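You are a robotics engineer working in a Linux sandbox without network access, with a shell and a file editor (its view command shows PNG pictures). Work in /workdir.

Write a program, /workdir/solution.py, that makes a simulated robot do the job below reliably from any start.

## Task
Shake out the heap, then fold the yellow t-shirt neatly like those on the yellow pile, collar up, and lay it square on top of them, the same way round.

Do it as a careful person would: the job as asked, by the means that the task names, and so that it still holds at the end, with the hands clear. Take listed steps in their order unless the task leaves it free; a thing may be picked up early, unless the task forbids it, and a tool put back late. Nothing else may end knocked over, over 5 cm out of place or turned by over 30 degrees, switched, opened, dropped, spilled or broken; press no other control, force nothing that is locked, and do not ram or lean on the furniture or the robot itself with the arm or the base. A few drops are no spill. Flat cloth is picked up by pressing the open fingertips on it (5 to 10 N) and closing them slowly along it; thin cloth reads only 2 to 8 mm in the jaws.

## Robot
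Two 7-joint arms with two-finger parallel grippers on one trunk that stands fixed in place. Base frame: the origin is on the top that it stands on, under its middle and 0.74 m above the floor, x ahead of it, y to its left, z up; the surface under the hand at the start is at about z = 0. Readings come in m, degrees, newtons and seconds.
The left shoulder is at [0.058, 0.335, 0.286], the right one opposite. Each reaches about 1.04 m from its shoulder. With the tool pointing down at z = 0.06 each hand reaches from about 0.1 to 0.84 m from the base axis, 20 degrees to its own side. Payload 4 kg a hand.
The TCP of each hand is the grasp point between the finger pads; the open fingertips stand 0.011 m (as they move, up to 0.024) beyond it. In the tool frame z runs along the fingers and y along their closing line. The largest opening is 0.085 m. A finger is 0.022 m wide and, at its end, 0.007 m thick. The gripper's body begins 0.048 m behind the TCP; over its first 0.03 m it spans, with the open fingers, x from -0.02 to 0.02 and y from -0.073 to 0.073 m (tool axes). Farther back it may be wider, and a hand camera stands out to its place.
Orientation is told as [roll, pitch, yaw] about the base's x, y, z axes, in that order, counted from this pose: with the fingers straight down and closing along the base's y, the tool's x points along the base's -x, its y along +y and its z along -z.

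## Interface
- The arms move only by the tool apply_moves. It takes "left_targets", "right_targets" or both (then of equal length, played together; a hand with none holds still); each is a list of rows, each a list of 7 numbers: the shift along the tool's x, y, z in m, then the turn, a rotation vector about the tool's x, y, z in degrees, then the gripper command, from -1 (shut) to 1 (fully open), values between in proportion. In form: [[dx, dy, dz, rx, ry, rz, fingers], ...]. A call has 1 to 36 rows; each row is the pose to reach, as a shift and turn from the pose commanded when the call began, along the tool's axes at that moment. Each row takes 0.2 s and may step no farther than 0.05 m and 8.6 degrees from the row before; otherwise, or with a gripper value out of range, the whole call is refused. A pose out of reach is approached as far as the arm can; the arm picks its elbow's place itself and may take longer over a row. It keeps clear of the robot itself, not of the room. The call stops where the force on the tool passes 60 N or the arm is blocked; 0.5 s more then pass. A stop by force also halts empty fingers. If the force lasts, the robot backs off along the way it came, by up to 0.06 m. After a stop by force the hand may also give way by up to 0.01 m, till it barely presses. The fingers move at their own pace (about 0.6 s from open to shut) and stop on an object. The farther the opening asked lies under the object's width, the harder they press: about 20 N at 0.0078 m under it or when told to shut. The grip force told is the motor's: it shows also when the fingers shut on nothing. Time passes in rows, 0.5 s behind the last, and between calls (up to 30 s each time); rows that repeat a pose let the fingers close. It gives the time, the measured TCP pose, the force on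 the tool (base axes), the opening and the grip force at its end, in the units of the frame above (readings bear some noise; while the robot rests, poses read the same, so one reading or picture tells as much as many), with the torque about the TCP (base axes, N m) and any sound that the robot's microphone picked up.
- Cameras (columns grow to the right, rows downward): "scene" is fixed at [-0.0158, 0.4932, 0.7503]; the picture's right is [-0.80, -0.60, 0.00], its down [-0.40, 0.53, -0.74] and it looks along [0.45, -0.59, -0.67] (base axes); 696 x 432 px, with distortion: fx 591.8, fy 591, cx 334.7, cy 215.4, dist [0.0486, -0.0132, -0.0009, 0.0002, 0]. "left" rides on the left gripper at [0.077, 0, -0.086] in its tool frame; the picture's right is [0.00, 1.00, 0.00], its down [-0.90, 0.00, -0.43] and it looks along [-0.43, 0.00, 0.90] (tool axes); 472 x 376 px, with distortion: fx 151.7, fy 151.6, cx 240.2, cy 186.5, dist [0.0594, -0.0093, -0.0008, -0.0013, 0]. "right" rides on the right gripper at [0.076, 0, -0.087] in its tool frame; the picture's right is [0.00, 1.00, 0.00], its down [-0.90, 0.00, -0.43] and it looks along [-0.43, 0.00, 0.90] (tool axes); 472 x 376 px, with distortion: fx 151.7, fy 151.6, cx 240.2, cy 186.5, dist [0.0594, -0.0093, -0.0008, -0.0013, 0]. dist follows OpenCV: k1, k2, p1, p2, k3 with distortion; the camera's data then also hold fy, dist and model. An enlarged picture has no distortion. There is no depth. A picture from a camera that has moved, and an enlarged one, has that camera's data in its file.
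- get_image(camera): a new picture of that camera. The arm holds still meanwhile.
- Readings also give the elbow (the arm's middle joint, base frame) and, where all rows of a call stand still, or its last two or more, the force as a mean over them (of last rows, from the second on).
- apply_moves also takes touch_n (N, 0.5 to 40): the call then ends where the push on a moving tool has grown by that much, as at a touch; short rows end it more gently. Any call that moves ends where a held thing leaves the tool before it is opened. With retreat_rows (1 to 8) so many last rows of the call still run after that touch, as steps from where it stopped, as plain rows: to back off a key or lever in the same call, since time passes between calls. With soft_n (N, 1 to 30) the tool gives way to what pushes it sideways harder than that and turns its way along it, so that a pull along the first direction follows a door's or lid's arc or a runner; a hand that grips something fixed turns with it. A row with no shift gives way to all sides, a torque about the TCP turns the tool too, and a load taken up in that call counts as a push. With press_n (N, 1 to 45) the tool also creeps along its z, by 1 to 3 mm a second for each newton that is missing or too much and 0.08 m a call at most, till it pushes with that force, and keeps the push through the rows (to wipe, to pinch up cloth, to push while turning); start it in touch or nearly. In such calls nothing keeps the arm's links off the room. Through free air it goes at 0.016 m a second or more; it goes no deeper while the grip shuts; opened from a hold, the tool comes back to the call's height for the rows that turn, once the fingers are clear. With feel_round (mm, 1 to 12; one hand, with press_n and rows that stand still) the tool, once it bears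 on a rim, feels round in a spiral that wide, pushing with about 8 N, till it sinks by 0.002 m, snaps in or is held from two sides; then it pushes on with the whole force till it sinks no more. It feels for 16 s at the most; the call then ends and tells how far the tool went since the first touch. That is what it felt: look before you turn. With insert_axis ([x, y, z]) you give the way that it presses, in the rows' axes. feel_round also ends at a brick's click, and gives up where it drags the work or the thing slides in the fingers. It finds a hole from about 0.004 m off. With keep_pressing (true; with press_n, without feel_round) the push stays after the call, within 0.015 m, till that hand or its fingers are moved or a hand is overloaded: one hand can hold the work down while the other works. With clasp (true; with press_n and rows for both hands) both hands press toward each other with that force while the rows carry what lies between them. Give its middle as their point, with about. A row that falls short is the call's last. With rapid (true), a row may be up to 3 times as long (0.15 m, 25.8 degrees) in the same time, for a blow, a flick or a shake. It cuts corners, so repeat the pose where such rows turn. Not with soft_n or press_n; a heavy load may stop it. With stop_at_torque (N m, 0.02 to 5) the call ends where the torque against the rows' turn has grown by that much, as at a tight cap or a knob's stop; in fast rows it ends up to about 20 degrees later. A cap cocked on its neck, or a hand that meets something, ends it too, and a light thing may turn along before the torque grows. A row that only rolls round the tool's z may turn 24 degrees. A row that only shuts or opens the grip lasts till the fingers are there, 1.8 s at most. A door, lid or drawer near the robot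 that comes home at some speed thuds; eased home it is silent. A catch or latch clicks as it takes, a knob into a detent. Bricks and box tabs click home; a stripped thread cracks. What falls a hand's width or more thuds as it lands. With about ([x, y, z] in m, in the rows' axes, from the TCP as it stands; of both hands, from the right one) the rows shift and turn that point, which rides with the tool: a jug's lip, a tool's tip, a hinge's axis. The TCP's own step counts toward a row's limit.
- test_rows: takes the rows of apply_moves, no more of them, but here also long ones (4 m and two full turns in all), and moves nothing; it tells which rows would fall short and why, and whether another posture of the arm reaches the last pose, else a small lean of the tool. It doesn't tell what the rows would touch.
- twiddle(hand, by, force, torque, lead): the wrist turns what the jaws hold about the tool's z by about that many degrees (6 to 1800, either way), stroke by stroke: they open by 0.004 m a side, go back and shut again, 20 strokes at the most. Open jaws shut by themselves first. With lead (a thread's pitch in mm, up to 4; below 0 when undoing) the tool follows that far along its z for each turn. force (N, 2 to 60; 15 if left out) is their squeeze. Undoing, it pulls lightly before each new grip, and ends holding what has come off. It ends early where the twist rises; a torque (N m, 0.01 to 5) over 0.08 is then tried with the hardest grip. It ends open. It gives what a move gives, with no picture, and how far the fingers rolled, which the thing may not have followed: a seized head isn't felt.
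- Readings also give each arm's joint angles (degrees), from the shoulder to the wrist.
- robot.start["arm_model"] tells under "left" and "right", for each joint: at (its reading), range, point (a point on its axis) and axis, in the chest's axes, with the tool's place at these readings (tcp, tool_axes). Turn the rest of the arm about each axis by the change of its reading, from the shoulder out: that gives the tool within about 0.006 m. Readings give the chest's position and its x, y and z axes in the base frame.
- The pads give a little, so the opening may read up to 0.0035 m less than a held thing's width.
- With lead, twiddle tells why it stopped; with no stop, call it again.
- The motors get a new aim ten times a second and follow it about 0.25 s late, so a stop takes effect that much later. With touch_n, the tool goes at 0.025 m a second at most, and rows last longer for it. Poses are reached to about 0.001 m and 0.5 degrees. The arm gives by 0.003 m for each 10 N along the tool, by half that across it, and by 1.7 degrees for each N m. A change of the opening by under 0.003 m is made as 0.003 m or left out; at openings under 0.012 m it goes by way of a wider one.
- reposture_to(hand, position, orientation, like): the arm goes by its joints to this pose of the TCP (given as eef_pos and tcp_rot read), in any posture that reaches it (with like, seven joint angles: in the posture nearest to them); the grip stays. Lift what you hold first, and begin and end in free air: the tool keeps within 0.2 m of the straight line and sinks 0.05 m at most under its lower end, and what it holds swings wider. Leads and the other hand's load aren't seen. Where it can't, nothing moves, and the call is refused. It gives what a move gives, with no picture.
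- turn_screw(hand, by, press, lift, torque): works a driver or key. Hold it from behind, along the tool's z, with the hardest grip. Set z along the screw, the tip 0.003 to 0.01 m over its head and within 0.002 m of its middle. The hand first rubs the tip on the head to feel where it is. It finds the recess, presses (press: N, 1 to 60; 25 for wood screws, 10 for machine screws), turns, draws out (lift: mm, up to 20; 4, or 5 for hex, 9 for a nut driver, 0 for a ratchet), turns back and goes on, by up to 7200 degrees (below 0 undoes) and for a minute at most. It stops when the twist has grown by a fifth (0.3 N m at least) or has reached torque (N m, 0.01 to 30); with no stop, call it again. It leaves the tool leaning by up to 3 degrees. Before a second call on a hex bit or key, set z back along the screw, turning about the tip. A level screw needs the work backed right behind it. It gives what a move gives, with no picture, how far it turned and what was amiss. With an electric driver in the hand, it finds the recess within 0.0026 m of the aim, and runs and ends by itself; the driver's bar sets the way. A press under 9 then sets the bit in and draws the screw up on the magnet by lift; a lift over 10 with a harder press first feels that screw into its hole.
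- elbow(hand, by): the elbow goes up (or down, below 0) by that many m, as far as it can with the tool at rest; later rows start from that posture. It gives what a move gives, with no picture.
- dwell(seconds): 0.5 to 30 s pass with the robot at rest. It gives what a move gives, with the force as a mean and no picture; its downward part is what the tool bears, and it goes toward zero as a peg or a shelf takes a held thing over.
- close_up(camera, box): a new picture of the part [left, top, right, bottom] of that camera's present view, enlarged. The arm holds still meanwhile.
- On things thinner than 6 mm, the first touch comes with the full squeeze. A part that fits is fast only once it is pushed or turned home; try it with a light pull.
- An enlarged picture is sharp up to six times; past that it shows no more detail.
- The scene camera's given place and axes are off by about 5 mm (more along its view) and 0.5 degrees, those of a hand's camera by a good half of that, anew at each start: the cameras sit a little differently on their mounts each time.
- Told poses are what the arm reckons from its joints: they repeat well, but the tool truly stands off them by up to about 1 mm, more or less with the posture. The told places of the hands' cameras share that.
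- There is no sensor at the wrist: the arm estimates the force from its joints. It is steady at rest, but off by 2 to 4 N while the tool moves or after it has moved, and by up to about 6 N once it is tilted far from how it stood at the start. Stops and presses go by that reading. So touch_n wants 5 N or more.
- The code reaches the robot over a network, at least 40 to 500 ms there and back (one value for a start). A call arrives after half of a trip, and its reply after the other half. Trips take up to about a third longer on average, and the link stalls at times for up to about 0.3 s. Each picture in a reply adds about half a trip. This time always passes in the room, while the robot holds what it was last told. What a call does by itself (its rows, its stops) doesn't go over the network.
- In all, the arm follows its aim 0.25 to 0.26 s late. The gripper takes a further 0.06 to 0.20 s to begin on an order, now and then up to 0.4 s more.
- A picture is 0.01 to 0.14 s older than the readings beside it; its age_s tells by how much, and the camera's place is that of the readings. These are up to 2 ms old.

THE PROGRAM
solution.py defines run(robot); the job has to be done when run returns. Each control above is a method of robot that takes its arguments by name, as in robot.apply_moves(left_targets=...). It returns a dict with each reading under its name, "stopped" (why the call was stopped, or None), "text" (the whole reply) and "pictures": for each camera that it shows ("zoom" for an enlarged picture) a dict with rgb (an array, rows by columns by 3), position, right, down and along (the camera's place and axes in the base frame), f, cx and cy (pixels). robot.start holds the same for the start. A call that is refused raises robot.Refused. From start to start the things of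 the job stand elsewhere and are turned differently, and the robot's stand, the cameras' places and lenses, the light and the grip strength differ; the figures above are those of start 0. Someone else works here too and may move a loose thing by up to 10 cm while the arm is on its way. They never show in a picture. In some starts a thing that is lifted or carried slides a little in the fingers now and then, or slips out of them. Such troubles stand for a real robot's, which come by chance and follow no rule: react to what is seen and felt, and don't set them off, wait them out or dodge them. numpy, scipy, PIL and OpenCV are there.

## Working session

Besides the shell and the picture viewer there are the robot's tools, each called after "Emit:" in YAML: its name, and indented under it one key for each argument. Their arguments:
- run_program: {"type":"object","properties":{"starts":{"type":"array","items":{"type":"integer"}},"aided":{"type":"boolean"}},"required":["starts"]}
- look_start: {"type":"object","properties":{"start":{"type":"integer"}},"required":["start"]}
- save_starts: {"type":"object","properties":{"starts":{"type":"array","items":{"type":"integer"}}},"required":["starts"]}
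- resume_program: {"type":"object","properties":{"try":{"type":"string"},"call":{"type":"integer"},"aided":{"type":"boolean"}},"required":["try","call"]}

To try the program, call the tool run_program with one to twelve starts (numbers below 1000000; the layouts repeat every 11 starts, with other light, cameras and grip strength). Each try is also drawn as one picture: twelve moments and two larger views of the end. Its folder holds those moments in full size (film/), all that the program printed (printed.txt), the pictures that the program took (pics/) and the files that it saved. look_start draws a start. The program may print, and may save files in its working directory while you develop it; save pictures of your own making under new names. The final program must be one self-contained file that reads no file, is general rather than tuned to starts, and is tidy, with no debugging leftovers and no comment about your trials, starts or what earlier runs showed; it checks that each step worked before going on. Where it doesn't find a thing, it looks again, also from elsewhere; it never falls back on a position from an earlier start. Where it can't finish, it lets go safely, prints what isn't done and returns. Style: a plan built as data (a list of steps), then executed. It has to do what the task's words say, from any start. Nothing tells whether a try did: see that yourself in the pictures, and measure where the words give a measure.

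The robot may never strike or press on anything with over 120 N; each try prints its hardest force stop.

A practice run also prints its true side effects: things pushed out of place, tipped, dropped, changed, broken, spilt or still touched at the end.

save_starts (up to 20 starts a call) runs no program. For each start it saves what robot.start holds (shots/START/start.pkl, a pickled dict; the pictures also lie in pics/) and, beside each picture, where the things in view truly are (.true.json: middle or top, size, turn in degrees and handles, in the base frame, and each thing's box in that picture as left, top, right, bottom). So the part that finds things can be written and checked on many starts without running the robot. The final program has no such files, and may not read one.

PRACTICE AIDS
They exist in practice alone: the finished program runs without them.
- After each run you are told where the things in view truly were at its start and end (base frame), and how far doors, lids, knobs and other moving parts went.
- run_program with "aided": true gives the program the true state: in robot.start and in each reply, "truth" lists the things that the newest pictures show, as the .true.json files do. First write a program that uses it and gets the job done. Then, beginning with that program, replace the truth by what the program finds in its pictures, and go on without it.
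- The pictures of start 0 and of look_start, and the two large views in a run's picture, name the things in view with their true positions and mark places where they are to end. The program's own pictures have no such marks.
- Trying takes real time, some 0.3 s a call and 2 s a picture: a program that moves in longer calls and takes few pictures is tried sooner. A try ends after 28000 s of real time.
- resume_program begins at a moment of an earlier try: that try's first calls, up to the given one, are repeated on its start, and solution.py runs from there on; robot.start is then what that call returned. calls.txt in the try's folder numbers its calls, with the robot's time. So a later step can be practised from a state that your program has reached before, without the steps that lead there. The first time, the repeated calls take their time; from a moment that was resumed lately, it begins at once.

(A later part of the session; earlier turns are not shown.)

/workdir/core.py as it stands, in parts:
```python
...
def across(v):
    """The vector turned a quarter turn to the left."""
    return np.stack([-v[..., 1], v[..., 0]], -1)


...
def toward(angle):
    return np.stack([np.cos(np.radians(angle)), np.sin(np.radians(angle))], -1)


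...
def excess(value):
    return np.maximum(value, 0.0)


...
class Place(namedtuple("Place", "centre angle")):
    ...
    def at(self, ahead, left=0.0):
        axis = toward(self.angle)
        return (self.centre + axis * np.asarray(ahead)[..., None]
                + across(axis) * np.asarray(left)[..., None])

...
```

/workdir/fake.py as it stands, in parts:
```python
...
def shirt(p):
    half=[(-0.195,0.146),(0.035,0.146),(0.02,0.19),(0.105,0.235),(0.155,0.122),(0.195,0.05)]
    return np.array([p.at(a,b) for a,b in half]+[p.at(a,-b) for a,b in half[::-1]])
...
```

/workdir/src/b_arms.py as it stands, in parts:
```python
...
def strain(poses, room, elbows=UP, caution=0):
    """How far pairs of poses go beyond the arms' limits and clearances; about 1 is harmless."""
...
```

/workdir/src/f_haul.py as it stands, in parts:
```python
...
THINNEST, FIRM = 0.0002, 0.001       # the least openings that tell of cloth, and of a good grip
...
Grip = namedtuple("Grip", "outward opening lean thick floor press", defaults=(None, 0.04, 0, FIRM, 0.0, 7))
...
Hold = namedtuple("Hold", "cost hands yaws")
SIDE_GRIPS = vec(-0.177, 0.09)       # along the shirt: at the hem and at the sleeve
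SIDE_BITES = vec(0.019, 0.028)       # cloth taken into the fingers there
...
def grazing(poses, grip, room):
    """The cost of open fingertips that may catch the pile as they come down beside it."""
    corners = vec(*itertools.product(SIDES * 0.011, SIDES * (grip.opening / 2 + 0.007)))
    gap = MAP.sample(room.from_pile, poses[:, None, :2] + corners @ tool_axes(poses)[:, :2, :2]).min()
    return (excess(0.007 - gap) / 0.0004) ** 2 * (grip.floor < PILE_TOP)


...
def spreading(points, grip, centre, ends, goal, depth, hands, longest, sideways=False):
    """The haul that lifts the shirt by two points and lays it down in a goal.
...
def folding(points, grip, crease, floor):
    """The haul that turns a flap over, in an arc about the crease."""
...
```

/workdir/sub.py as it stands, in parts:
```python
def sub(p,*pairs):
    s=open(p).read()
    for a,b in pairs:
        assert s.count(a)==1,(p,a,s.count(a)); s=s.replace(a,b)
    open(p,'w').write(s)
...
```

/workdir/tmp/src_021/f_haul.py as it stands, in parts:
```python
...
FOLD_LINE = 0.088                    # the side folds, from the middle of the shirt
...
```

View /workdir/tmp/m.png

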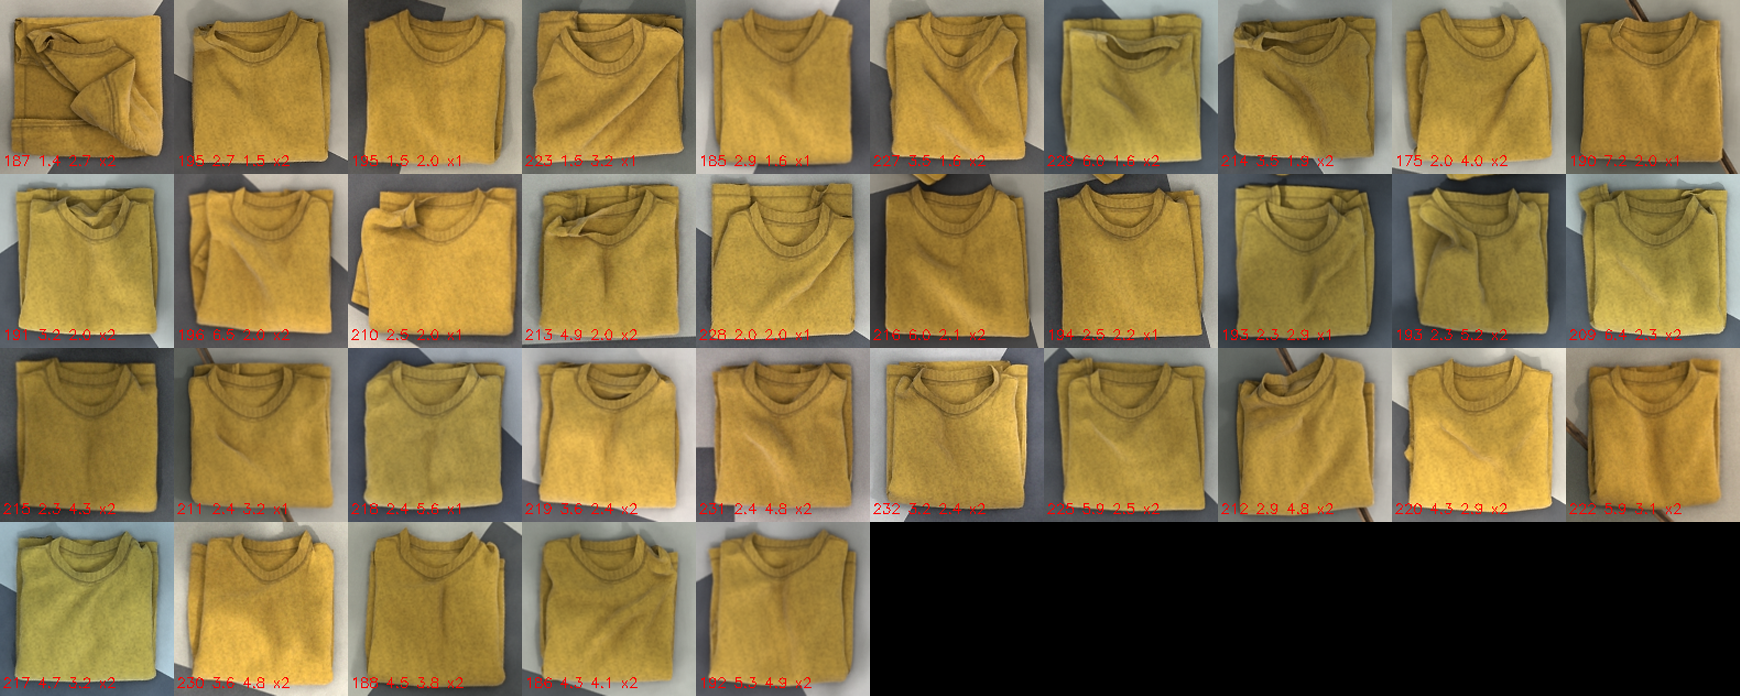

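```bash
cd /workdir; ls; wc -l src/*.py; grep -n "FIRM\|SHOULDER_BITE" src/*.py
```

```text
__pycache__
build.sh
core.py
dev.py
dev2.py
dev_main.py
e1.py
e10.py
e2.py
e3.py
e4.py
e5.py
e6.py
e7.py
e8.py
e9.py
ed.py
fake.py
fake4.py
fin.py
fin2.py
fk.sh
flips.py
fp.py
gap.py
geo.py
hemlaid.py
hf.py
hooks.py
kin.py
last.py
lg.py
ls.sh
old_survey.py
pics
pl.py
rig0.py
rs.py
runs
shots
show.py
solution.py
src
start0
strip.py
sub.py
t_arm.py
t_bd.py
t_bl.py
t_cal.py
t_cr.py
t_e10.py
t_e10b.py
t_e10c.py
t_e2.py
t_e9.py
t_e9b.py
t_edge.py
t_f2.py
t_fc.py
t_fin.py
t_gone.py
t_hc.py
t_hf.py
t_ik.py
t_lay.py
t_lay2.py
t_map.py
t_neck.py
t_neck2.py
t_neck3.py
t_old.py
t_pz.py
t_sl.py
t_st.py
t_sz.py
t_sz2.py
t_tl.py
t_tr.py
t_up.py
t_w.py
t_x.py
t_zs.py
tmp
tools.py
var.py
wd.py
xs.sh
   74 src/a_base.py
  398 src/b_arms.py
  153 src/c_see.py
  114 src/d_room.py
  286 src/e_cloth.py
  224 src/f_haul.py
  126 src/g_layout.py
  151 src/h_handle.py
  287 src/i_job.py
 1813 total
src/f_haul.py:4:THINNEST, FIRM = 0.0002, 0.001       # the least openings that tell of cloth, and of a good grip
src/f_haul.py:9:Grip = namedtuple("Grip", "outward opening lean thick floor press", defaults=(None, 0.04, 0, FIRM, 0.0, 7))
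src/f_haul.py:20:SHOULDER_BITE = 0.024
src/f_haul.py:205:    grip = Grip(toward(strip.angle), 0.034, thick=1.5 * FIRM)
src/f_haul.py:206:    return folding(strip.at(shoulders - SHOULDER_BITE, grips), grip, crease, 0.014)
src/h_handle.py:103:            hands = tuple(hand for hand in hands if self.width(hand) < (grip.thick if tries < 3 else FIRM))
```

```bash
cd /workdir; cat src/h_handle.py
```

```text
# ---------------------------------------------------------------- moving cloth, by hand

class Handler(Arms):
    """Looks at cloth, takes it, stretches and shakes it and lets it go."""

    TAUT = 4.5                       # the pull of stretched cloth on both hands together, in N

    def __init__(self, robot):
        super().__init__(robot)
        self.errors = np.zeros((2, 6))   # of the cameras' mounts
        self.viewer = None               # the hand that took the last close-up
        self.overview = None             # and the whole picture behind it

    def picture(self, hand):
        return self.robot.get_image(camera=HANDS[hand])["pictures"][HANDS[hand]]

    def travel(self, goals, opening=None, clear=0.13):
        """Rises, crosses over and comes down at {hand: aim}. A hand without an aim stands aside."""
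        route = [{}, {}, {}, {}]
        for hand, now in enumerate(self.poses()):
            goal = goals.get(hand) or aside(hand)
            up, over = (vec(*pose[:2], max(pose[2], clear), *pose[3:]) for pose in (now, goal.pose))
            aims = (Aim(up, CARRYING), Aim((up + over) / 2, LOOSE),
                    Aim(over, np.maximum(goal.slack, CARRYING)), goal)
            for stage, one in zip(route, aims):
                stage[hand] = one
        self.go(route, opening=opening)

    def viewpoint(self, target, distance):
        """The hand and pose from which a camera looks best at a point on the table."""
        now, choices = self.poses(), []
        for hand, tilt, turn in itertools.product((0, 1), (0, -12, 12, 24, 36), range(-90, 91, 30)):
            lean = unit(target - SHOULDERS[hand, :2]) * tilt
            pose = vec(0, 0, 0, natural_yaw(hand, target) + turn, *lean)
            axes = tool_axes(pose)
            pose[:3] = raised(target, 0) - axes[2] * (distance - 0.11) - axes[0] * 0.05
            pair = np.array([pose if other == hand else aside(other).pose for other in (0, 1)])
            cost = ((strain(pair, self.room) ** 2).sum() + (tilt / 15) ** 2
                    + abs(pose[3] - now[hand, 3]) / 150)
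            choices.append((cost, hand, pose))
        return min(choices, key=lambda choice: choice[0])[1:]

    def close_up(self, hand, target, radius):
        picture = corrected(self.picture(hand), self.errors[hand])
        self.viewer, self.overview = hand, picture
        ring = raised(target + toward(np.arange(0, 360, 30)) * radius, 0.02)
        column, row, _ = project(picture, ring)
        height, width = picture["rgb"].shape[:2]
        box = np.clip((column.min(), row.min(), column.max(), row.max()), 0, (width, height) * 2)
        reply = self.robot.close_up(camera=HANDS[hand], box=box.astype(int).tolist())
        return corrected(reply["pictures"]["zoom"], self.errors[hand])

    def look(self, target, radius, z, other=None):
        """The outline of the yellow thing about a point; looks again until it is all in view."""
        outline = None
        for _ in range(3):
            hand, pose = self.viewpoint(target, min(0.56, 0.2 + 1.35 * radius))
            self.travel({hand: Aim(pose, VIEWING)})
            if self.untwist():
                self.travel({hand: Aim(pose, VIEWING)})
            outline = find_outline(self.close_up(hand, target, radius), target, z, radius + 0.1, other)
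            if outline and outline.whole:
                break
            target, radius = (outline.centre, radius + 0.04) if outline else (target, radius + 0.1)
        if not outline:
            raise Unseen("no yellow cloth is in view")
        return outline

    def look_again(self, target, radius):
        """A second picture of a point, from a little to the side of the last one."""
        poses, hand, steps = self.poses(), self.viewer, np.zeros((2, 2, 6))
        steps[:, hand, :2] = SIDES[:, None] * unit(self.overview["right"][:2]) * 0.08
        moved = (poses + steps)[(strain(poses + steps, self.room) ** 2).sum(-1).argmin()]
        self.go([{hand: Aim(moved[hand], CARRYING)}])
        return self.close_up(hand, target, radius)

    def openings(self, hands, opening):
        return np.where(np.isin((0, 1), hands), opening, self.opening)

    def check_hold(self, hands, thick=THINNEST):
        if min(self.width(hand) for hand in hands) < thick:
            raise Trouble("a hand has lost its cloth")

    def pinch(self, grip, hands, outward):
        """Presses the open fingers on the cloth and shuts them, the inner one nearly at rest."""
        start, shift = self.poses(), np.zeros((2, 6))
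        shift[:, :2] = 0.2 * tool_axes(start)[:, 1, :2] if grip.outward is None else -0.6 * outward
        shift[:, 2] = -np.sin(np.radians(grip.lean))
        shares = [0, 0, 0, 0, 0.2, 0.4, 0.6, 0.8, 1, 1, 1]
        self.play([start + shift * share * grip.opening / 2 for share in shares],
                  [self.openings(hands, grip.opening * (1 - share)) for share in shares],
                  hands, **({"press_n": grip.press} if grip.press else {}))

    def take(self, points, grip, hold):
        """Takes hold of the cloth; a hand that misses it tries farther in. Gives the gripped points."""
        self.travel(route_of([taking(points, grip)], hold)[0], self.openings(hold.hands, grip.opening))
        start, hands, outward = self.poses(), hold.hands, np.zeros((2, 2))
        if grip.outward is not None:
            outward[list(hands)] = grip.outward
        for tries in (1, 2, 3):
            self.pinch(grip, hands, outward)
            hands = tuple(hand for hand in hands if self.width(hand) < (grip.thick if tries < 3 else FIRM))
            if not hands:
                return self.gripped(hold)
            if tries == 3 or not grip.press:
                raise Trouble("a hand caught no cloth")
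            grip = grip._replace(opening=grip.opening + 0.008)
            start[:, :2] -= outward * 0.005
            over = start + vec(0, 0, 0.015, 0, 0, 0)
            self.play([over] * 3 + [start], self.openings(hands, grip.opening), hands)

    def gripped(self, hold):
        return self.poses()[list(hold.hands), :2]

    def carry(self, stops, hold, **options):
        self.check_hold(hold.hands)
        self.go(route_of(stops, hold), **options)

    def stretch(self, longest):
        """Draws the hands apart until the cloth between them is taut. Gives the span to keep."""
        step, line = longest / 25, unit(np.subtract(*self.poses()[:, :3]))
        slack = (self.force(1) - self.force(0)) @ line
        for _ in range(16):
            poses = self.poses()
            span = length(np.subtract(*poses[:, :3]))
            if span > longest - step / 2 or (self.force(1) - self.force(0)) @ line - slack > self.TAUT:
                break
            poses[:, :3] += SIDES[:, None] * line * step / 2
            self.go([{hand: Aim(pose, LAYING) for hand, pose in enumerate(poses)}], rest=1)
        return span - step / 2

    def shake(self, hands):
        """Jerks the cloth: up and down in one hand, to and fro between two."""
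        start, strokes = self.poses(), np.zeros((2, 2, 6))
        strokes[:, hands, 2] = -0.08 if len(hands) == 1 else -0.03
        if len(hands) == 2:
            strokes[..., :2] = 0.07 * SIDES[:, None, None] * across(unit(np.subtract(*start[:, :2])))
        stroke = strokes[(strain(start + strokes, self.room) ** 2).sum(-1).argmin()]
        self.play([start + stroke * share for share in (1, 0, 1, 0, 1, 0, 0)], hands=hands, rapid=True)

    def let_go(self, hands, opening=0.03):
        """Opens with the lower finger at rest, and draws the fingers out along their length."""
        start = self.poses()
        _, closing, forward = np.moveaxis(tool_axes(start), 1, 0)
        upper = np.c_[closing * np.clip(closing[:, 2:] * 5, -1, 1) * opening / 2, np.zeros((2, 3))]
        self.play([start + upper * share for share in (0.5, 1, 1)], self.openings(hands, opening), hands)
        back = start + upper - np.c_[forward * 0.04, np.zeros((2, 3))]
        self.go([{hand: Aim(back[hand] + vec(0, 0, z, 0, 0, 0), slack) for hand in hands}
                 for z, slack in ((0.004, LAYING), (0.06, CARRYING))], speed=0.6)
```

```bash
cd /workdir; cat src/f_haul.py; cat src/g_layout.py
```

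```text
# ---------------------------------------------------------------- moving cloth, as data

THINNEST, FIRM = 0.0002, 0.001       # the least openings that tell of cloth, and of a good grip
BOTH_HALVES = 0.0044                 # and of both halves of a folded shirt

# How to take cloth: the way out over its edge (None if any will do), the fingers' opening, their
# lean toward the cloth, the least thickness to be caught, their height, and their push in N.
Grip = namedtuple("Grip", "outward opening lean thick floor press", defaults=(None, 0.04, 0, FIRM, 0.0, 7))
# A place on the way of the gripped points, with the turn of the cloth since it was taken.
Stop = namedtuple("Stop", "points z turn lean slack", defaults=(0, (0, 0), CARRYING))
# Where and how to take cloth; way(points, hands) gives the stops that take it up and lay it down.
# On the way it may be stretched to a span.
Haul = namedtuple("Haul", "points grip way hands span", defaults=(None, None))
Hold = namedtuple("Hold", "cost hands yaws")

SIDE_GRIPS = vec(-0.177, 0.09)       # along the shirt: at the hem and at the sleeve
SIDE_BITES = vec(0.019, 0.028)       # cloth taken into the fingers there
SIDE_EDGES = vec(HALF_WIDTH, 0.19)   # where it usually ends there
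SHOULDER_BITE = 0.024
SHORTFALL = 0.016                    # of the shoulders from the hem
TIP_SPAN = 0.41                      # between the hands when they lay two far tips
TIP_LINE = 0.125                     # where far tips are laid, ahead of the middle of a place


def route_of(stops, hold):
    """The hands' aims at the stops; a hand whose yaw is None turns as suits its arm."""
    return [{hand: aim(xy, z, natural_yaw(hand, xy) if yaw is None else yaw + stop.turn, stop.slack, lean)
             for hand, yaw, xy, z, lean in zip(hold.hands, hold.yaws, stop.points, stop.z * vec(1, 1),
                                               stop.lean + 0 * stop.points)}
            for stop in stops]


def taking(points, grip):
    """The stop at which the open fingers stand on the cloth, the inner one on its point."""
    if grip.outward is None:
        return Stop(points, grip.floor + 0.007, slack=PLUCKING)
    sine = np.sin(np.radians(grip.lean))
    return Stop(points + grip.outward * grip.opening / 2,
                grip.floor + 0.005 + (grip.opening / 2 + 0.007) * sine,
                lean=-grip.outward * grip.lean, slack=SCOOPING if grip.lean else PINCHING)


def best_hold(haul, room):
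    """The hands and yaws that do a haul with the least strain."""
    points, grip = haul.points, haul.grip
    holds = [Hold(1e4, None, None)]
    for hands in [haul.hands] if haul.hands else itertools.permutations((0, 1), len(points)):
        if len(hands) == 2 and abs(crossing(*points[list(hands)])) > 115:
            continue
        up, down = haul.way(points, hands)
        stops = [taking(points, grip)] + up[1:] + down
        hanging = np.concatenate([stop.points for stop in stops])
        brushing = ((excess(0.08 - MAP.sample(room.from_tall, hanging)) / 0.01) ** 2).sum()
        for yaws in grip_yaws(stops, grip, hands):
            route = route_of(stops, Hold(0, hands, yaws))
            aims = [[stage.get(hand) or aside(hand) for hand in (0, 1)] for stage in route]
            path, cost = fit_path(aims, partial(strain, room=room), 0.3)
            cost += (8 * excess(strain(path, room).max() - 2)) ** 2 + grazing(path[0, list(hands)], grip, room)
            holds.append(Hold(cost + brushing, hands, yaws))
    return min(holds, key=lambda hold: hold.cost)


def grazing(poses, grip, room):
    """The cost of open fingertips that may catch the pile as they come down beside it."""
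    corners = vec(*itertools.product(SIDES * 0.011, SIDES * (grip.opening / 2 + 0.007)))
    gap = MAP.sample(room.from_pile, poses[:, None, :2] + corners @ tool_axes(poses)[:, :2, :2]).min()
    return (excess(0.007 - gap) / 0.0004) ** 2 * (grip.floor < PILE_TOP)


def grip_yaws(stops, grip, hands):
    """The ways round in which the hands can take a grip without winding up their wrists."""
    if grip.outward is None:
        return [(None,) * len(hands)]
    points = stops[0].points
    naturals = vec(*([natural_yaw(hand, xy) - stop.turn
                      for hand, xy in zip(hands, stop.points - WRIST * np.sin(np.radians(stop.lean)))]
                     for stop in stops))
    choices = [wrapped(bearing(grip.outward) + 90 * vec(*senses), naturals.mean(0))
               for senses in itertools.product(SIDES, repeat=len(hands))]
    choices = [yaws for yaws in choices if not cameras_meet(points, yaws)]
    twists = [abs(yaws - naturals).max() for yaws in choices]
    return [yaws for yaws, twist in zip(choices, twists) if twist <= max(min(twists) + 15, 165)]


def cameras_meet(points, yaws):
    """Whether two hands near one another have their cameras on the sides that face each other."""
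    return (len(points) == 2 and span_of(points) < 0.2
            and (toward(yaws) @ (points[0] - points[1]) * SIDES > 0).all())


def span_of(points):
    return length(points[0] - points[1])


def widened(stops, span):
    """The stops with their two points set a span apart."""
    return [stop._replace(points=stop.points.mean(0) + unit(stop.points - stop.points.mean(0)) * span / 2)
            for stop in stops]


def uncrossed(points, hands):
    """Two points in the order in which the hands reach them without crossing."""
    return points if abs(crossing(*points[list(hands)])) < 90 else points[::-1]


def swing(start, end, z, hands, lean=vec(0, 0)):
    """Stops that carry two points to two others, turning so that the arms do not cross."""
    middles = vec(start.mean(0), end.mean(0))
    lines = vec(start[0] - start[1], end[0] - end[1])
    crossed = vec(*(crossing(*points[list(hands)]) for points in (start, end)))
    naturals = bearing(lines) - crossed
    turn = crossed[1] - crossed[0] + wrapped(naturals[1] - naturals[0])
    count = int(abs(turn) / 30) + 1
    stops = []
    for part in np.arange(1, count + 1) / count:
        share = vec(1 - part, part)
        half = toward(bearing(lines[0]) + turn * part) * (share @ length(lines)) / 2
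        stops.append(Stop(share @ middles + SIDES[:, None] * half, z, turn * part, lean * part))
    return stops


def lifting(points, inward, z):
    """Stops that peel cloth off the table until it hangs, moving a little toward its middle."""
    return [Stop(points + inward * 0.4, z * 0.4), Stop(points + inward * 0.9, z)]


def laying(points, inward, depth, floor, turn, pointing, drag=0.03, leans=(0, 15, 30)):
    """Stops that lay hanging cloth down, so that it trails inward from the points."""
    return [Stop(points + inward * (depth + drag), floor + depth, turn, pointing * leans[0]),
            Stop(points + inward * depth * 0.35, floor + depth * 0.3, turn, pointing * leans[1]),
            Stop(points, floor + 0.012, turn, pointing * leans[2], LAYING)]


def trailing(point, grip, zone, side, depth):
    """The haul that lifts the shirt by one point and lays it across the zone as a strip."""
    end, inward = zone.at(0.07, vec(side * (depth / 2 - 0.04))), across(toward(zone.angle)) * -side

    def way(points, hands):
        return ([Stop(points, 0.2), Stop(points, depth), Stop(zone.at(0.04, vec(0)), depth)],
                laying(end, inward, depth - 0.08, 0.0, 0, inward))
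    return Haul(point[None], grip, way)


def spreading(points, grip, centre, ends, goal, depth, hands, longest, sideways=False):
    """The haul that lifts the shirt by two points and lays it down in a goal.

    ends(hands) gives the points at which the hands are to end if the cloth lets them part so far.
    The fingers end pointing along the cloth, or sideways toward one another.
    """
    def way(start, order):
        end, z = ends(order), depth + 0.04
        inward = goal.centre - end.mean(0)
        span = np.clip(span_of(start) - 0.01, 0.17, span_of(end) - 0.02)
        up = lifting(start, centre - start.mean(0), z)
        up += swing(up[-1].points, widened([Stop(end + inward, z)], span)[0].points, z, order)
        pointing = unit(end.mean(0) - end if sideways else inward)
        return up, laying(end, unit(inward), depth, 0.0, up[-1].turn, pointing)
    return Haul(points, grip, way, hands, longest)


def by_tips(points, centre, zone, depth=0.32):
    ends = zone.at(TIP_LINE, SIDES * TIP_SPAN / 2)
    return spreading(points, Grip(), centre, partial(uncrossed, ends), zone, depth, None, 0.45)


def by_hem(corners, shirt, goal, hands):
    """The haul that lays a shirt by its side seams at the hem, which keeps both plies even."""
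    outward = SIDES[:, None] * across(toward(shirt.angle))
    points, span = corners + toward(shirt.angle) * 0.02 - outward * 0.024, 0.262
    ends = goal.at(0.018 - HALF_LENGTH, SIDES * span / 2)
    return spreading(points, Grip(outward, 0.032), shirt.centre, lambda _: ends, goal, 0.38, hands, span, True)


def turning_over(sleeves, shirt, goal, hands):
    """The haul that turns a shirt over. The end that is held flops back, so it is not the hem."""
    ends = goal.at(SLEEVE[0] - 0.04, -SIDES * (SLEEVE[1] + 0.02))
    return spreading(sleeves, Grip(), shirt.centre, lambda _: ends, goal, 0.33, hands, 0.43)


def folding(points, grip, crease, floor):
    """The haul that turns a flap over, in an arc about the crease."""
    reach = (points - crease) @ grip.outward
    ends = points - 2 * reach[:, None] * grip.outward

    def way(start, hands):
        stops = []
        for part in np.linspace(0, 1, 7)[1:]:
            gone = (1 - np.cos(np.pi * part)) / 2
            z = (floor + 0.004) * gone + 0.78 * reach * np.sin(np.pi * part)
            stops.append(Stop(start + (ends - start) * gone, z, 0, grip.outward * 36 * part, LAYING))
        return stops[:3], stops[3:]
    return Haul(points, grip, way)


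def side_fold(shirt, side, edges=SIDE_EDGES):
    """The haul that folds in one side, by its edges at the hem and at the sleeve."""
    grip = Grip(across(toward(shirt.angle)) * side, 0.034)
    return folding(shirt.at(SIDE_GRIPS, side * (edges - SIDE_BITES)), grip, shirt.at(0, side * FOLD_LINE), 0.008)


def half_fold(strip, grips=SIDES * STRIP_GRIP, shoulders=vec(0.172, 0.172)):
    """The haul that lays the shoulders just short of the hem."""
    crease = strip.at((shoulders + SHORTFALL - HALF_LENGTH) / 2, grips)
    grip = Grip(toward(strip.angle), 0.034, thick=1.5 * FIRM)
    return folding(strip.at(shoulders - SHOULDER_BITE, grips), grip, crease, 0.014)


def transfer(bundle, pile, hem=0.09, depth=0.16):
    """The haul that takes a folded shirt by its hem and shoulders and lays it on the pile.

    The outer fingers stand on the table and slide under the hem, so that no pleat is made.
    """
    grip = Grip(toward(bundle.angle), 0.065, 10, BOTH_HALVES + 0.0012)
    back, z = -toward(pile.angle), PILE_TOP + depth + 0.05

    def way(start, hands):
        end = pile.at(*bundle.local(start).T) - back * 0.002
        up = lifting(start, -grip.outward * depth / 2, z)
        up += swing(up[-1].points, end, z, hands, back * 40)
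        down = laying(end, back, depth, PILE_TOP + 0.01, up[-1].turn, back, 0.0, (50, 45, 40))
        return up + [down[0]._replace(z=z)], down
    return Haul(bundle.at(hem - 0.055, SIDES * STRIP_GRIP), grip, way)


# ---------------------------------------------------------------- where to work

ORDERS = (0, 1), (1, 0)              # the hands that take a shirt's left and right side


class Layout:
    """Chooses where and which way round the shirt is to lie."""

    EXTRA_LAY = 12                   # the cost of taking it up once more
    SLEEVE_OUT = 0.002               # the area that should show of each sleeve
    # Points on one half of a shirt's rim, and within it.
    RIM = vec((-0.195, 0.05), (-0.195, 0.1), (-0.195, 0.146), (-0.14, 0.146), (-0.08, 0.146),
              (-0.02, 0.146), (0.025, 0.19), (0.1, 0.225), (0.135, 0.17), (0.16, 0.12),
              (0.195, 0.05), (-0.1, 0.04), (0.05, 0.04))
    # Where the two hands pass while they open it, and while they lay it by the hem and fold it.
    OPENING = [((ahead, left), (ahead, -left))
               for ahead, left in ((-0.2, 0.22), (-0.08, 0.205), (0.02, 0.205), (0.125, 0.205), (-0.18, 0.13))]
    FOLDING = ([((ahead, left), (ahead, -left))
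                for ahead, left in ((-0.18, 0.13), (0.22, 0.13), (-0.18, 0.072), (0.16, 0.072))]
               + [((-0.18, side * hem), (0.07, side * cuff))
                  for side in SIDES for hem, cuff in ((0.13, 0.205), (0.05, 0))])
    # The edges beside which a finger comes down for the side folds.
    EDGES = [(ahead, side * left) for side in SIDES for ahead, left in zip(SIDE_GRIPS, SIDE_EDGES)]

    def __init__(self, room, pile):
        self.room, self.pile = room, pile
        self.zone = min(self.candidates(self.OPENING, 8), key=self.opening)
        self.places = self.candidates(self.FOLDING, 18, self.EDGES)
        extra = np.concatenate([self.cramping(place) for place in self.places]) + self.EXTRA_LAY
        # By order of the hands and place: the costs of holding its hem and its sleeves.
        self.hems = np.array([self.hem_holds(place) for place in self.places]).T
        self.sleeves = np.array([self.sleeve_holds(place) for place in self.places]).T
        # By face (down, up) and place: what is still to pay if it lies flat, and if it does not yet.
        self.flat = vec([self.finishing(place) for place in self.places], [1e4] * len(self.places))
        self.loose = np.full_like(self.flat, 1e4)
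        for face in (0, 0, 0, 1, 1, 1):
            relaid = self.hems + (self.hems + self.flat[face]).min(1, keepdims=True)
            self.loose[face] = relaid.min(0) + extra
            self.flat[face] = np.minimum(self.flat[face], self.loose[face])
            turned = self.sleeves + (self.sleeves[::-1] + self.loose[0]).min(1, keepdims=True)
            self.flat[1] = np.minimum(self.flat[1], turned.min(0) + extra)

    def candidates(self, passes, count, edges=()):
        """The places that look best by a rough reckoning, at most one for each direction."""
        ticks = np.arange(0.2, 0.66, 0.01), np.arange(-0.4, 0.41, 0.01)
        centres = np.stack(np.meshgrid(*ticks), -1).reshape(-1, 2)
        ranked = []
        for angle in range(0, 360, 15):
            places = Place(centres, angle)
            effort = self.cramping(places) + self.reaching(places, passes)
            for edge in edges:
                effort += (excess(0.025 - MAP.sample(self.room.from_pile, places.at(*edge))) / 0.002) ** 2
            ranked.append((effort.min(), Place(centres[effort.argmin()], angle)))
        ranked.sort(key=lambda entry: entry[0])
        return [place for effort, place in ranked[:count] if effort < 3 * ranked[0][0] + 60]

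    def cramping(self, place):
        """The cost of a shirt's nearness to other things, above all to the pile."""
        cost = 0
        for (ahead, left), side in itertools.product(self.RIM, SIDES):
            xy = np.atleast_2d(place.at(ahead, side * left))
            cost = cost + ((excess(0.025 - MAP.sample(self.room.from_clutter, xy)) / 0.014) ** 2
                           + (excess(0.035 - MAP.sample(self.room.from_pile, xy)) / 0.012) ** 2)
        return cost

    def reaching(self, place, passes):
        """A rough cost of the hands' passing pairs of points in a place."""
        def one(hand, xy):
            reach = length(xy - SHOULDERS[hand, :2])
            tall = np.minimum(MAP.sample(self.room.from_tall, xy),
                              MAP.sample(self.room.from_walls, xy) + 0.03)
            return ((excess(reach - 0.62) / 0.06) ** 2 + (excess(0.32 - reach) / 0.05) ** 2
                    + (excess(0.15 - tall) / 0.04) ** 2 + (excess(0.1 - tall) / 0.01) ** 2
                    + (excess(0.13 - trunk_distance(raised(xy, 0.08))) / 0.025) ** 2)

        def both(left, right):
            return one(0, left) + one(1, right) + (excess(abs(crossing(left, right)) - 60) / 20) ** 2

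        pairs = [[np.atleast_2d(place.at(*point)) for point in pair] for pair in passes]
        return sum(np.minimum(both(a, b), both(b, a)) for a, b in pairs)

    def opening(self, zone):
        """The cost of working a shirt open in a zone."""
        tips = by_tips(zone.at(TIP_LINE, SIDES * TIP_SPAN / 2), zone.centre, zone)
        return (1.5 * (self.cramping(zone) + self.reaching(zone, self.OPENING)).item()
                + best_hold(tips, self.room).cost + min(self.hem_holds(zone)) / 2
                + (zone.centre[1] / 0.08) ** 2)

    def hem_holds(self, shirt):
        """The costs of laying a shirt by its hem, in either order of the hands."""
        corners = shirt.at(-HALF_LENGTH, SIDES * HALF_WIDTH)
        return [best_hold(by_hem(corners, shirt, shirt, hands), self.room).cost for hands in ORDERS]

    def sleeve_holds(self, shirt):
        """The costs of turning a shirt over where it lies, in either order of the hands."""
        sleeves, goal = shirt.at(SLEEVE[0], SIDES * SLEEVE[1]), Place(shirt.centre, shirt.angle + 180)
        return [best_hold(turning_over(sleeves, shirt, goal, hands), self.room).cost for hands in ORDERS]

    def finishing(self, shirt):
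        """The cost of folding a shirt that lies face down, and of taking it to the pile."""
        hauls = [side_fold(shirt, side) for side in SIDES]
        hauls += [half_fold(shirt), transfer(Place(shirt.at(-0.105), shirt.angle + 180), self.pile)]
        return self.cramping(shirt).item() + sum(best_hold(haul, self.room).cost for haul in hauls)

    def folding_now(self, outline, shirt):
        """The cost of folding a shirt as it lies; a sleeve that is tucked under would make a lump."""
        return self.finishing(shirt) + (excess(self.SLEEVE_OUT - sleeve_area(outline, shirt)) / 6e-5) ** 2

    def best_lay(self, lay, holds, rest):
        """The cost and the haul of the best of the lays toward the likeliest places."""
        hauls = [(lay(self.places[index], hands), rest[index]) for order, hands in enumerate(ORDERS)
                 for index in (holds[order] + rest).argsort()[:4]]
        return min(((best_hold(haul, self.room).cost + later, haul) for haul, later in hauls),
                   key=lambda choice: choice[0])

    def hem_lay(self, outline, hem, face):
        """The best lay by the hem; the face is None while it is unknown."""
        rest = self.flat.mean(0) if face is None else self.flat[face]
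        return self.best_lay(partial(by_hem, hem_corners(outline, hem), hem), self.hems, rest)

    def turn(self, outline, shirt):
        """The best way to turn over a shirt that lies open and face up."""
        lay = partial(turning_over, sleeve_tips(outline, shirt), shirt)
        return self.best_lay(lay, self.sleeves[::-1], self.loose[0])
```

```bash
cd /workdir; cat src/i_job.py; awk 'length>110 {print FILENAME": "FNR": "length}' src/*.py
```

```text
# ---------------------------------------------------------------- the job

# Where the hands look round from: x, distance from the middle, turn and forward lean.
STATIONS = vec((0.3, 0.24, 120, 0), (0.3, 0.24, 50, 0), (0.3, 0.26, 0, 26), (0.3, 0.17, 0, 26),
               (0.23, 0.215, 0, 26))
EASY, HARDEST = 70, 900              # costs of holds
MOST_LIFTS = 20
HEAP_GRIPS = (Grip(opening=0.055, floor=0.033, press=0), Grip(opening=0.055, floor=0.02, press=0), Grip())


class Job:
    """What is known of the room and the shirt, and the steps that change it."""

    def __init__(self, robot):
        self.arms = Handler(robot)
        self.pile = self.layout = None
        self.centre = None           # where the shirt is thought to be
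        self.left_at = None          # the points at which it was last let go
        self.shirt = None            # its place, once it lies flat
        self.bundle = None           # and once it is folded
        self.outline = None          # its outline at the last look
        self.carried = None          # the hold on it, and the stops that are to lay it on the pile
        self.surveys = 0
        self.last_try = False        # whether the present step cannot be tried again

    def survey(self):
        arms = self.arms
        start, pictures = arms.poses(), []
        arms.go([arms.above(0.34)])
        self.surveys += 1
        for x, y, turn, lean in STATIONS + (self.surveys - 1) * vec(-0.02, 0.06, 15, 0):
            arms.go([{hand: aim(vec(x, y * SIDES[hand]), 0.43, 180 + np.sign(start[hand, 3] - 180) * turn,
                                (0.01, 0.01, 10, 8, 8), (lean, 0)) for hand in (0, 1)}])
            pictures += [arms.picture(hand) for hand in (0, 1)]
        arms.errors = mounting_errors(pictures)
        pictures = [corrected(picture, arms.errors[k % 2]) for k, picture in enumerate(pictures)]
        things = yellow_things(pictures)
        points = np.concatenate([surface_points(pictures[4 + hand::2]) for hand in (0, 1)])
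        arms.room = Room(pictures, points, np.any(things, 0))
        outlines = sorted((arms.look(MAP.xy[thing].mean(0), 0.17, 0.03) for thing in things[:2]),
                          key=Outline.squareness)
        pile = len(outlines) == 2 and as_folded(outlines[1], PILE_TOP, 0.04)
        if not pile:
            raise Trouble("the pile and the heap were not both found")
        self.centre = outlines[0].centre
        self.set_pile(pile)

    def set_pile(self, pile):
        self.pile = pile
        self.arms.room.set_pile(pile)
        if not self.layout or length(pile.centre - self.layout.pile.centre) > 0.03:
            self.layout = Layout(self.arms.room, pile)

    def look(self, radius=0.29, z=0.005):
        """The shirt's outline. A shirt that is nowhere beside the pile is taken to be on it."""
        try:
            outline = self.arms.look(self.centre, radius, z, self.pile)
        except Unseen:
            self.centre = self.pile.centre
            raise
        if has_moved(self.pile, self.arms.overview, outline):
            with contextlib.suppress(Trouble):
                self.find_pile_again()
                outline = self.arms.look(self.centre, radius, z, self.pile)
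        self.centre = outline.centre
        return outline

    def take(self, *choices):
        """Takes hold for the easiest haul of the first list of hauls that has an easy one.

        Gives the haul, the hold, and the stops that take the cloth up and lay it down.
        """
        tried = []
        for hauls in choices:
            tried += [(best_hold(haul, self.arms.room), haul) for haul in hauls]
            hold, haul = min(tried, key=lambda pair: pair[0].cost)
            if hold.cost < EASY:
                break
        if hold.cost > HARDEST:
            raise Trouble("the cloth lies where the hands cannot take it")
        return (haul, hold, *haul.way(self.arms.take(haul.points, haul.grip, hold), hold.hands))

    def shake_and_lay(self, haul, hold, up, down):
        """Lifts the shirt, stretches it if two hands hold it, shakes it and lays it down again."""
        arms = self.arms
        self.centre = up[-1].points.mean(0)
        arms.carry(up, hold)
        if haul.span:
            down = widened(down, min(arms.stretch(haul.span), span_of(down[0].points)))
        arms.shake(hold.hands)
        arms.carry(down, hold)
        self.left_at, self.bundle = arms.gripped(hold), None
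        self.centre = (down[0].points + down[-1].points).mean(0) / 2
        arms.let_go(hold.hands)

    def lift(self, *choices):
        """Does the easiest of some hauls, with a shake. Gives the haul that it chose."""
        haul, *rest = self.take(*choices)
        self.shake_and_lay(haul, *rest)
        return haul

    def by_one(self, points, grip=Grip(), depth=0.5):
        return [trailing(point, grip, self.layout.zone, side, depth) for point in points for side in SIDES]

    def shake_out(self):
        """Lifts the shirt by its middle, from the table or from the pile, and shakes it."""
        for grip in HEAP_GRIPS:
            if length(self.centre - self.pile.centre) < 0.08:
                grip = Grip(floor=PILE_TOP + 0.005)
            try:
                self.lift(self.by_one([self.centre], grip, 0.45))
                return
            except Trouble:
                self.put_down()
                with contextlib.suppress(Unseen):
                    self.look(0.2, 0.03)
        raise Trouble("the heap was not caught")

    def open_further(self, outline, history):
        """Lifts the shirt by two far tips; by one if it is bunched or two have gained nothing."""
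        history.append((len(self.left_at), outline.area))
        hands, areas = zip(*history)
        far = outline.inside(outline.farthest(length(outline.edge - self.left_at.mean(0))))
        tips = vec(*(outline.inside(tip) for tip in next_tips(outline, self.left_at)))
        bunched = hands[-1] == 1 and hands[-2:] != (1, 1) and span_of(tips) < 0.37
        stuck = hands[-3:] == (2, 2, 2) and areas[-1] < 1.08 * areas[-3]
        if bunched or stuck:
            self.lift(self.by_one([far]), self.by_one(tips))
        else:
            depth = abs((outline.edge - tips[0]) @ across(unit(tips[0] - tips[1]))).max()
            self.lift([by_tips(tips, outline.centre, self.layout.zone, np.clip(depth + 0.05, 0.32, 0.41))],
                      self.by_one(tips))

    def spread(self):
        """Works the shirt open until it lies flat and face down where it can be folded."""
        history, face = [], None
        lays = rumpled = mishaps = 0     # lays by the hem in a row, bad ones among them, failed lifts
        for _ in range(MOST_LIFTS):
            outline = self.look()
            hem = find_hem(outline)
            shirt = hem and open_shirt(outline, hem)
            face = face_of(outline, shirt) if shirt else face
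            flat = shirt and lies_flat(outline, shirt)
            rumpled = 0 if flat or not lays else rumpled + (1 if outline.area > 0.8 * SHIRT_AREA else 2)
            try:
                if hem and mishaps < 2 and (rumpled < 2 or shirt and face):
                    cost, haul = self.layout.hem_lay(outline, hem, face)
                    cost += 3 * 5 ** lays
                    if flat and lays and face == 0 and self.layout.folding_now(outline, shirt) < cost:
                        self.shirt, self.outline = shirt, outline
                        return
                    if shirt and face:
                        turning_cost, turning = self.layout.turn(outline, shirt)
                        if turning_cost < cost:
                            face, haul = 0, turning
                    haul = self.lift([haul], [haul._replace(grip=Grip())])
                    lays, history = 0 if haul.grip.outward is None else lays + 1, []
                else:
                    face, lays = None, 0
                    self.open_further(outline, history)
                mishaps = 0
            except Trouble:
                if mishaps == 3:
                    raise
                face, lays, mishaps = None, 0, mishaps + 1
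                self.put_down()
        raise Trouble("the shirt did not come open")

    def fold(self, *hauls):
        """Does the first of some folds that is easy."""
        _, hold, up, down = self.take(*([haul] for haul in hauls))
        self.arms.carry(up + down, hold, speed=0.6, rest=1)
        self.arms.check_hold(hold.hands)
        self.arms.let_go(hold.hands)

    def fold_side(self, side):
        edges = (steady_extent(self.outline, self.shirt, 1, SIDE_GRIPS) * side).max(1)
        self.fold(*(side_fold(self.shirt, side, np.clip(edges, HALF_WIDTH - 0.025, farthest))
                    for farthest in (0.25, SIDE_EDGES[1])))

    def check_sides(self, *sides):
        self.outline = self.look(0.24)
        if not all(folded_to(self.outline, self.shirt, side) for side in sides):
            raise Trouble("a side is not folded straight")

    def fold_in_half(self):
        strip = centred(self.outline, self.shirt, np.linspace(-0.18, 0.12, 16))
        grips = steady_extent(self.outline, strip, 1, vec(0.14))[0, ::-1] - SIDES * 0.014
        self.fold(half_fold(strip, grips, steady_extent(self.outline, strip, 0, grips)[:, 1]))
        self.centre = strip.at(-0.1)

    def check_folded(self):
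        self.outline = self.look(0.17, 0.012)
        self.bundle = as_folded(self.outline, 0.02, 0.03)
        if not self.bundle or abs(wrapped(self.bundle.angle - self.shirt.angle - 180)) > 20:
            raise Trouble("the shirt is not folded neatly")

    def find_pile_again(self):
        for radius in (0.15, 0.25):
            pile = as_folded(self.arms.look(self.pile.centre, radius, 0.03, self.bundle), PILE_TOP, 0.04)
            if pile:
                self.set_pile(pile)
                return
        raise Trouble("the pile is not to be seen")

    def take_up(self):
        arms = self.arms
        hem = steady_extent(self.outline, self.bundle, 0, SIDES * STRIP_GRIP)[:, 1]
        _, hold, up, down = self.take([transfer(self.bundle, self.pile, hem)])
        for stops in (up[:2], up[2:] + down[:1]):
            arms.carry(stops, hold, rest=3)
            arms.check_hold(hold.hands, THINNEST if self.last_try else BOTH_HALVES)
        self.carried = hold, down[1:]

    def lay_on_pile(self):
        arms, (hold, down) = self.arms, self.carried
        self.centre = self.pile.centre
        arms.carry(down, hold, speed=0.55)
        arms.let_go(hold.hands, 0.04)

    def check_pile(self):
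        outline = self.arms.look(self.centre, 0.17, PILE_TOP + 0.015)
        faults = faults_on_pile(outline, self.arms.look_again(self.centre, 0.17), self.pile)
        if faults:
            raise Trouble("the shirt on the pile is " + " and ".join(faults))

    def put_down(self):
        """Lays what the hands still hold across the free table, and opens them."""
        arms = self.arms
        shut = [hand for hand in (0, 1) if arms.opening[hand] == 0]
        with contextlib.suppress(Trouble, arms.robot.Refused):
            for hand in shut:
                if arms.width(hand) >= THINNEST and arms.poses()[hand, 2] > 0.1:
                    arms.play([arms.poses()] * 3, arms.openings([1 - hand], 0.04), [1 - hand])
                    arms.go([{hand: Aim(arms.poses()[hand], CARRYING), 1 - hand: aside(1 - hand)}])
                    hold = Hold(0, (hand,), (None,))
                    haul = self.by_one(arms.gripped(hold))[hand]
                    up, down = haul.way(haul.points, hold.hands)
                    self.shake_and_lay(haul, hold, up[1:], down)
                    return
        with contextlib.suppress(Trouble, arms.robot.Refused):
            arms.let_go(tuple(shut) or (0, 1))
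        arms.untwist()


# A step, and the steps to go back to when it fails for the first time, the second time and so on.
Step = namedtuple("Step", "name action arguments fallbacks")
SURVEY = "find the pile and the heap"
SHAKE = "shake out the heap"
SPREAD = "spread the shirt face down"
ONE_SIDE = "see that one side is folded"
BOTH_SIDES = "see that both sides are folded"
FOLDED = "see that the shirt is folded"
FIND = "find the pile again"
PLAN = [
    Step(SURVEY, Job.survey, (), [SURVEY] * 2),
    Step(SHAKE, Job.shake_out, (), [SHAKE] * 2),
    Step(SPREAD, Job.spread, (), [SHAKE] * 3),
    Step("fold in one side", Job.fold_side, (1,), [SPREAD, SPREAD, SHAKE] * 2),
    Step(ONE_SIDE, Job.check_sides, (1,), [SPREAD, SPREAD, SHAKE] * 2),
    Step("fold in the other side", Job.fold_side, (-1,), [ONE_SIDE, SPREAD, SHAKE] * 2),
    Step(BOTH_SIDES, Job.check_sides, (1, -1), [SPREAD, SPREAD, SHAKE] * 2),
    Step("fold the collar down to the hem", Job.fold_in_half, (), [BOTH_SIDES, BOTH_SIDES, SHAKE] * 2),
    Step(FOLDED, Job.check_folded, (), [SPREAD, SPREAD, SHAKE] * 2),
    Step(FIND, Job.find_pile_again, (), [FIND] * 2),
    Step("take up the folded shirt", Job.take_up, (), [FOLDED, FOLDED, SHAKE] * 2),
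    Step("lay it on the pile", Job.lay_on_pile, (), [SHAKE] * 3),
    Step("see that it lies smooth and square", Job.check_pile, (), [SHAKE] * 4),
]


def run(robot):
    job, names, index = Job(robot), [step.name for step in PLAN], 0
    fallbacks = [list(step.fallbacks) for step in PLAN]
    while index < len(PLAN):
        step, job.last_try = PLAN[index], not fallbacks[index]
        try:
            step.action(job, *step.arguments)
            index += 1
        except (Trouble, robot.Refused) as trouble:
            job.put_down()
            if job.last_try:
                print(f"Not done: {', '.join(names[index:])} ({trouble}).")
                return
            index = names.index(fallbacks[index].pop(0))
            print(f"Could not {step.name} ({trouble}). Going back to: {names[index]}.")
src/b_arms.py: 162: 114
src/f_haul.py: 59: 111
src/f_haul.py: 172: 111
src/f_haul.py: 199: 113
src/g_layout.py: 18: 111
```

```bash
cd /workdir; sed -n 158,165p src/b_arms.py; cat > ed.py <<'EOF'
from sub import *
sub('src/f_haul.py',
("BOTH_HALVES = 0.0044                 # and of both halves of a folded shirt\n",
 "ALL_PLIES = 0.0023                   # of a shoulder with the side that is folded onto it\nBOTH_HALVES = 0.0044                 # and of both halves of a folded shirt\n"),
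("thick=1.5 * FIRM)", "thick=ALL_PLIES)"),
("            cost += (8 * excess(strain(path, room).max() - 2)) ** 2 + grazing(path[0, list(hands)], grip, room)\n            holds.append(Hold(cost + brushing, hands, yaws))",
 "            cost += (8 * excess(strain(path, room).max() - 2)) ** 2\n            holds.append(Hold(cost + brushing + grazing(path[0, list(hands)], grip, room), hands, yaws))"),
("    return spreading(points, Grip(outward, 0.032), shirt.centre, lambda _: ends, goal, 0.38, hands, span, True)",
 "    grip = Grip(outward, 0.032)\n    return spreading(points, grip, shirt.centre, lambda _: ends, goal, 0.38, hands, span, sideways=True)"),
("    grip = Grip(across(toward(shirt.angle)) * side, 0.034)\n    return folding(shirt.at(SIDE_GRIPS, side * (edges - SIDE_BITES)), grip, shirt.at(0, side * FOLD_LINE), 0.008)",
 "    grip, crease = Grip(across(toward(shirt.angle)) * side, 0.034), shirt.at(0, side * FOLD_LINE)\n    return folding(shirt.at(SIDE_GRIPS, side * (edges - SIDE_BITES)), grip, crease, 0.008)"),
)
sub('src/g_layout.py',
("    OPENING = [((ahead, left), (ahead, -left))\n               for ahead, left in ((-0.2, 0.22), (-0.08, 0.205), (0.02, 0.205), (0.125, 0.205), (-0.18, 0.13))]",
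 "    OPENING = [((ahead, left), (ahead, -left)) for ahead, left in\n               ((-0.2, 0.22), (-0.08, 0.205), (0.02, 0.205), (0.125, 0.205), (-0.18, 0.13))]"))
EOF
python3 ed.py; ./build.sh; awk 'length>110 {print FILENAME": "FNR": "length}' src/*.py; cat fk.sh; cat build.sh
```

```text
def fit_path(aims, straining, stiffness=1.0):
    """Poses as near to the aims (a list of pairs) as the strain allows, and what they cost."""
    wanted = np.array([[one.pose for one in pair] for pair in aims])
    place, rise, turn, sideways, along = np.array([[one.slack for one in pair] for pair in aims]).T.swapaxes(1, 2)
    scale = vec(0.04, 0.04, 0.04, 18, 14, 14)
    level_aim = toward(wanted[..., 3])

src/b_arms.py: 162: 114
export OMP_NUM_THREADS=1 OPENBLAS_NUM_THREADS=1
python3 fake.py 0 1 2 3 4 5 > tmp/fa.txt 2>&1 & python3 fake.py 6 7 8 9 10 > tmp/fb.txt 2>&1; wait; cat tmp/fa.txt tmp/fb.txt | grep -E '^layout|strain ([3-9]|[0-9][0-9])|out of|Error' | cut -c1-160 | awk '!(s[$0]++)'
#!/bin/bash
cd /workdir && cat src/[a-z]_*.py > core.py
```

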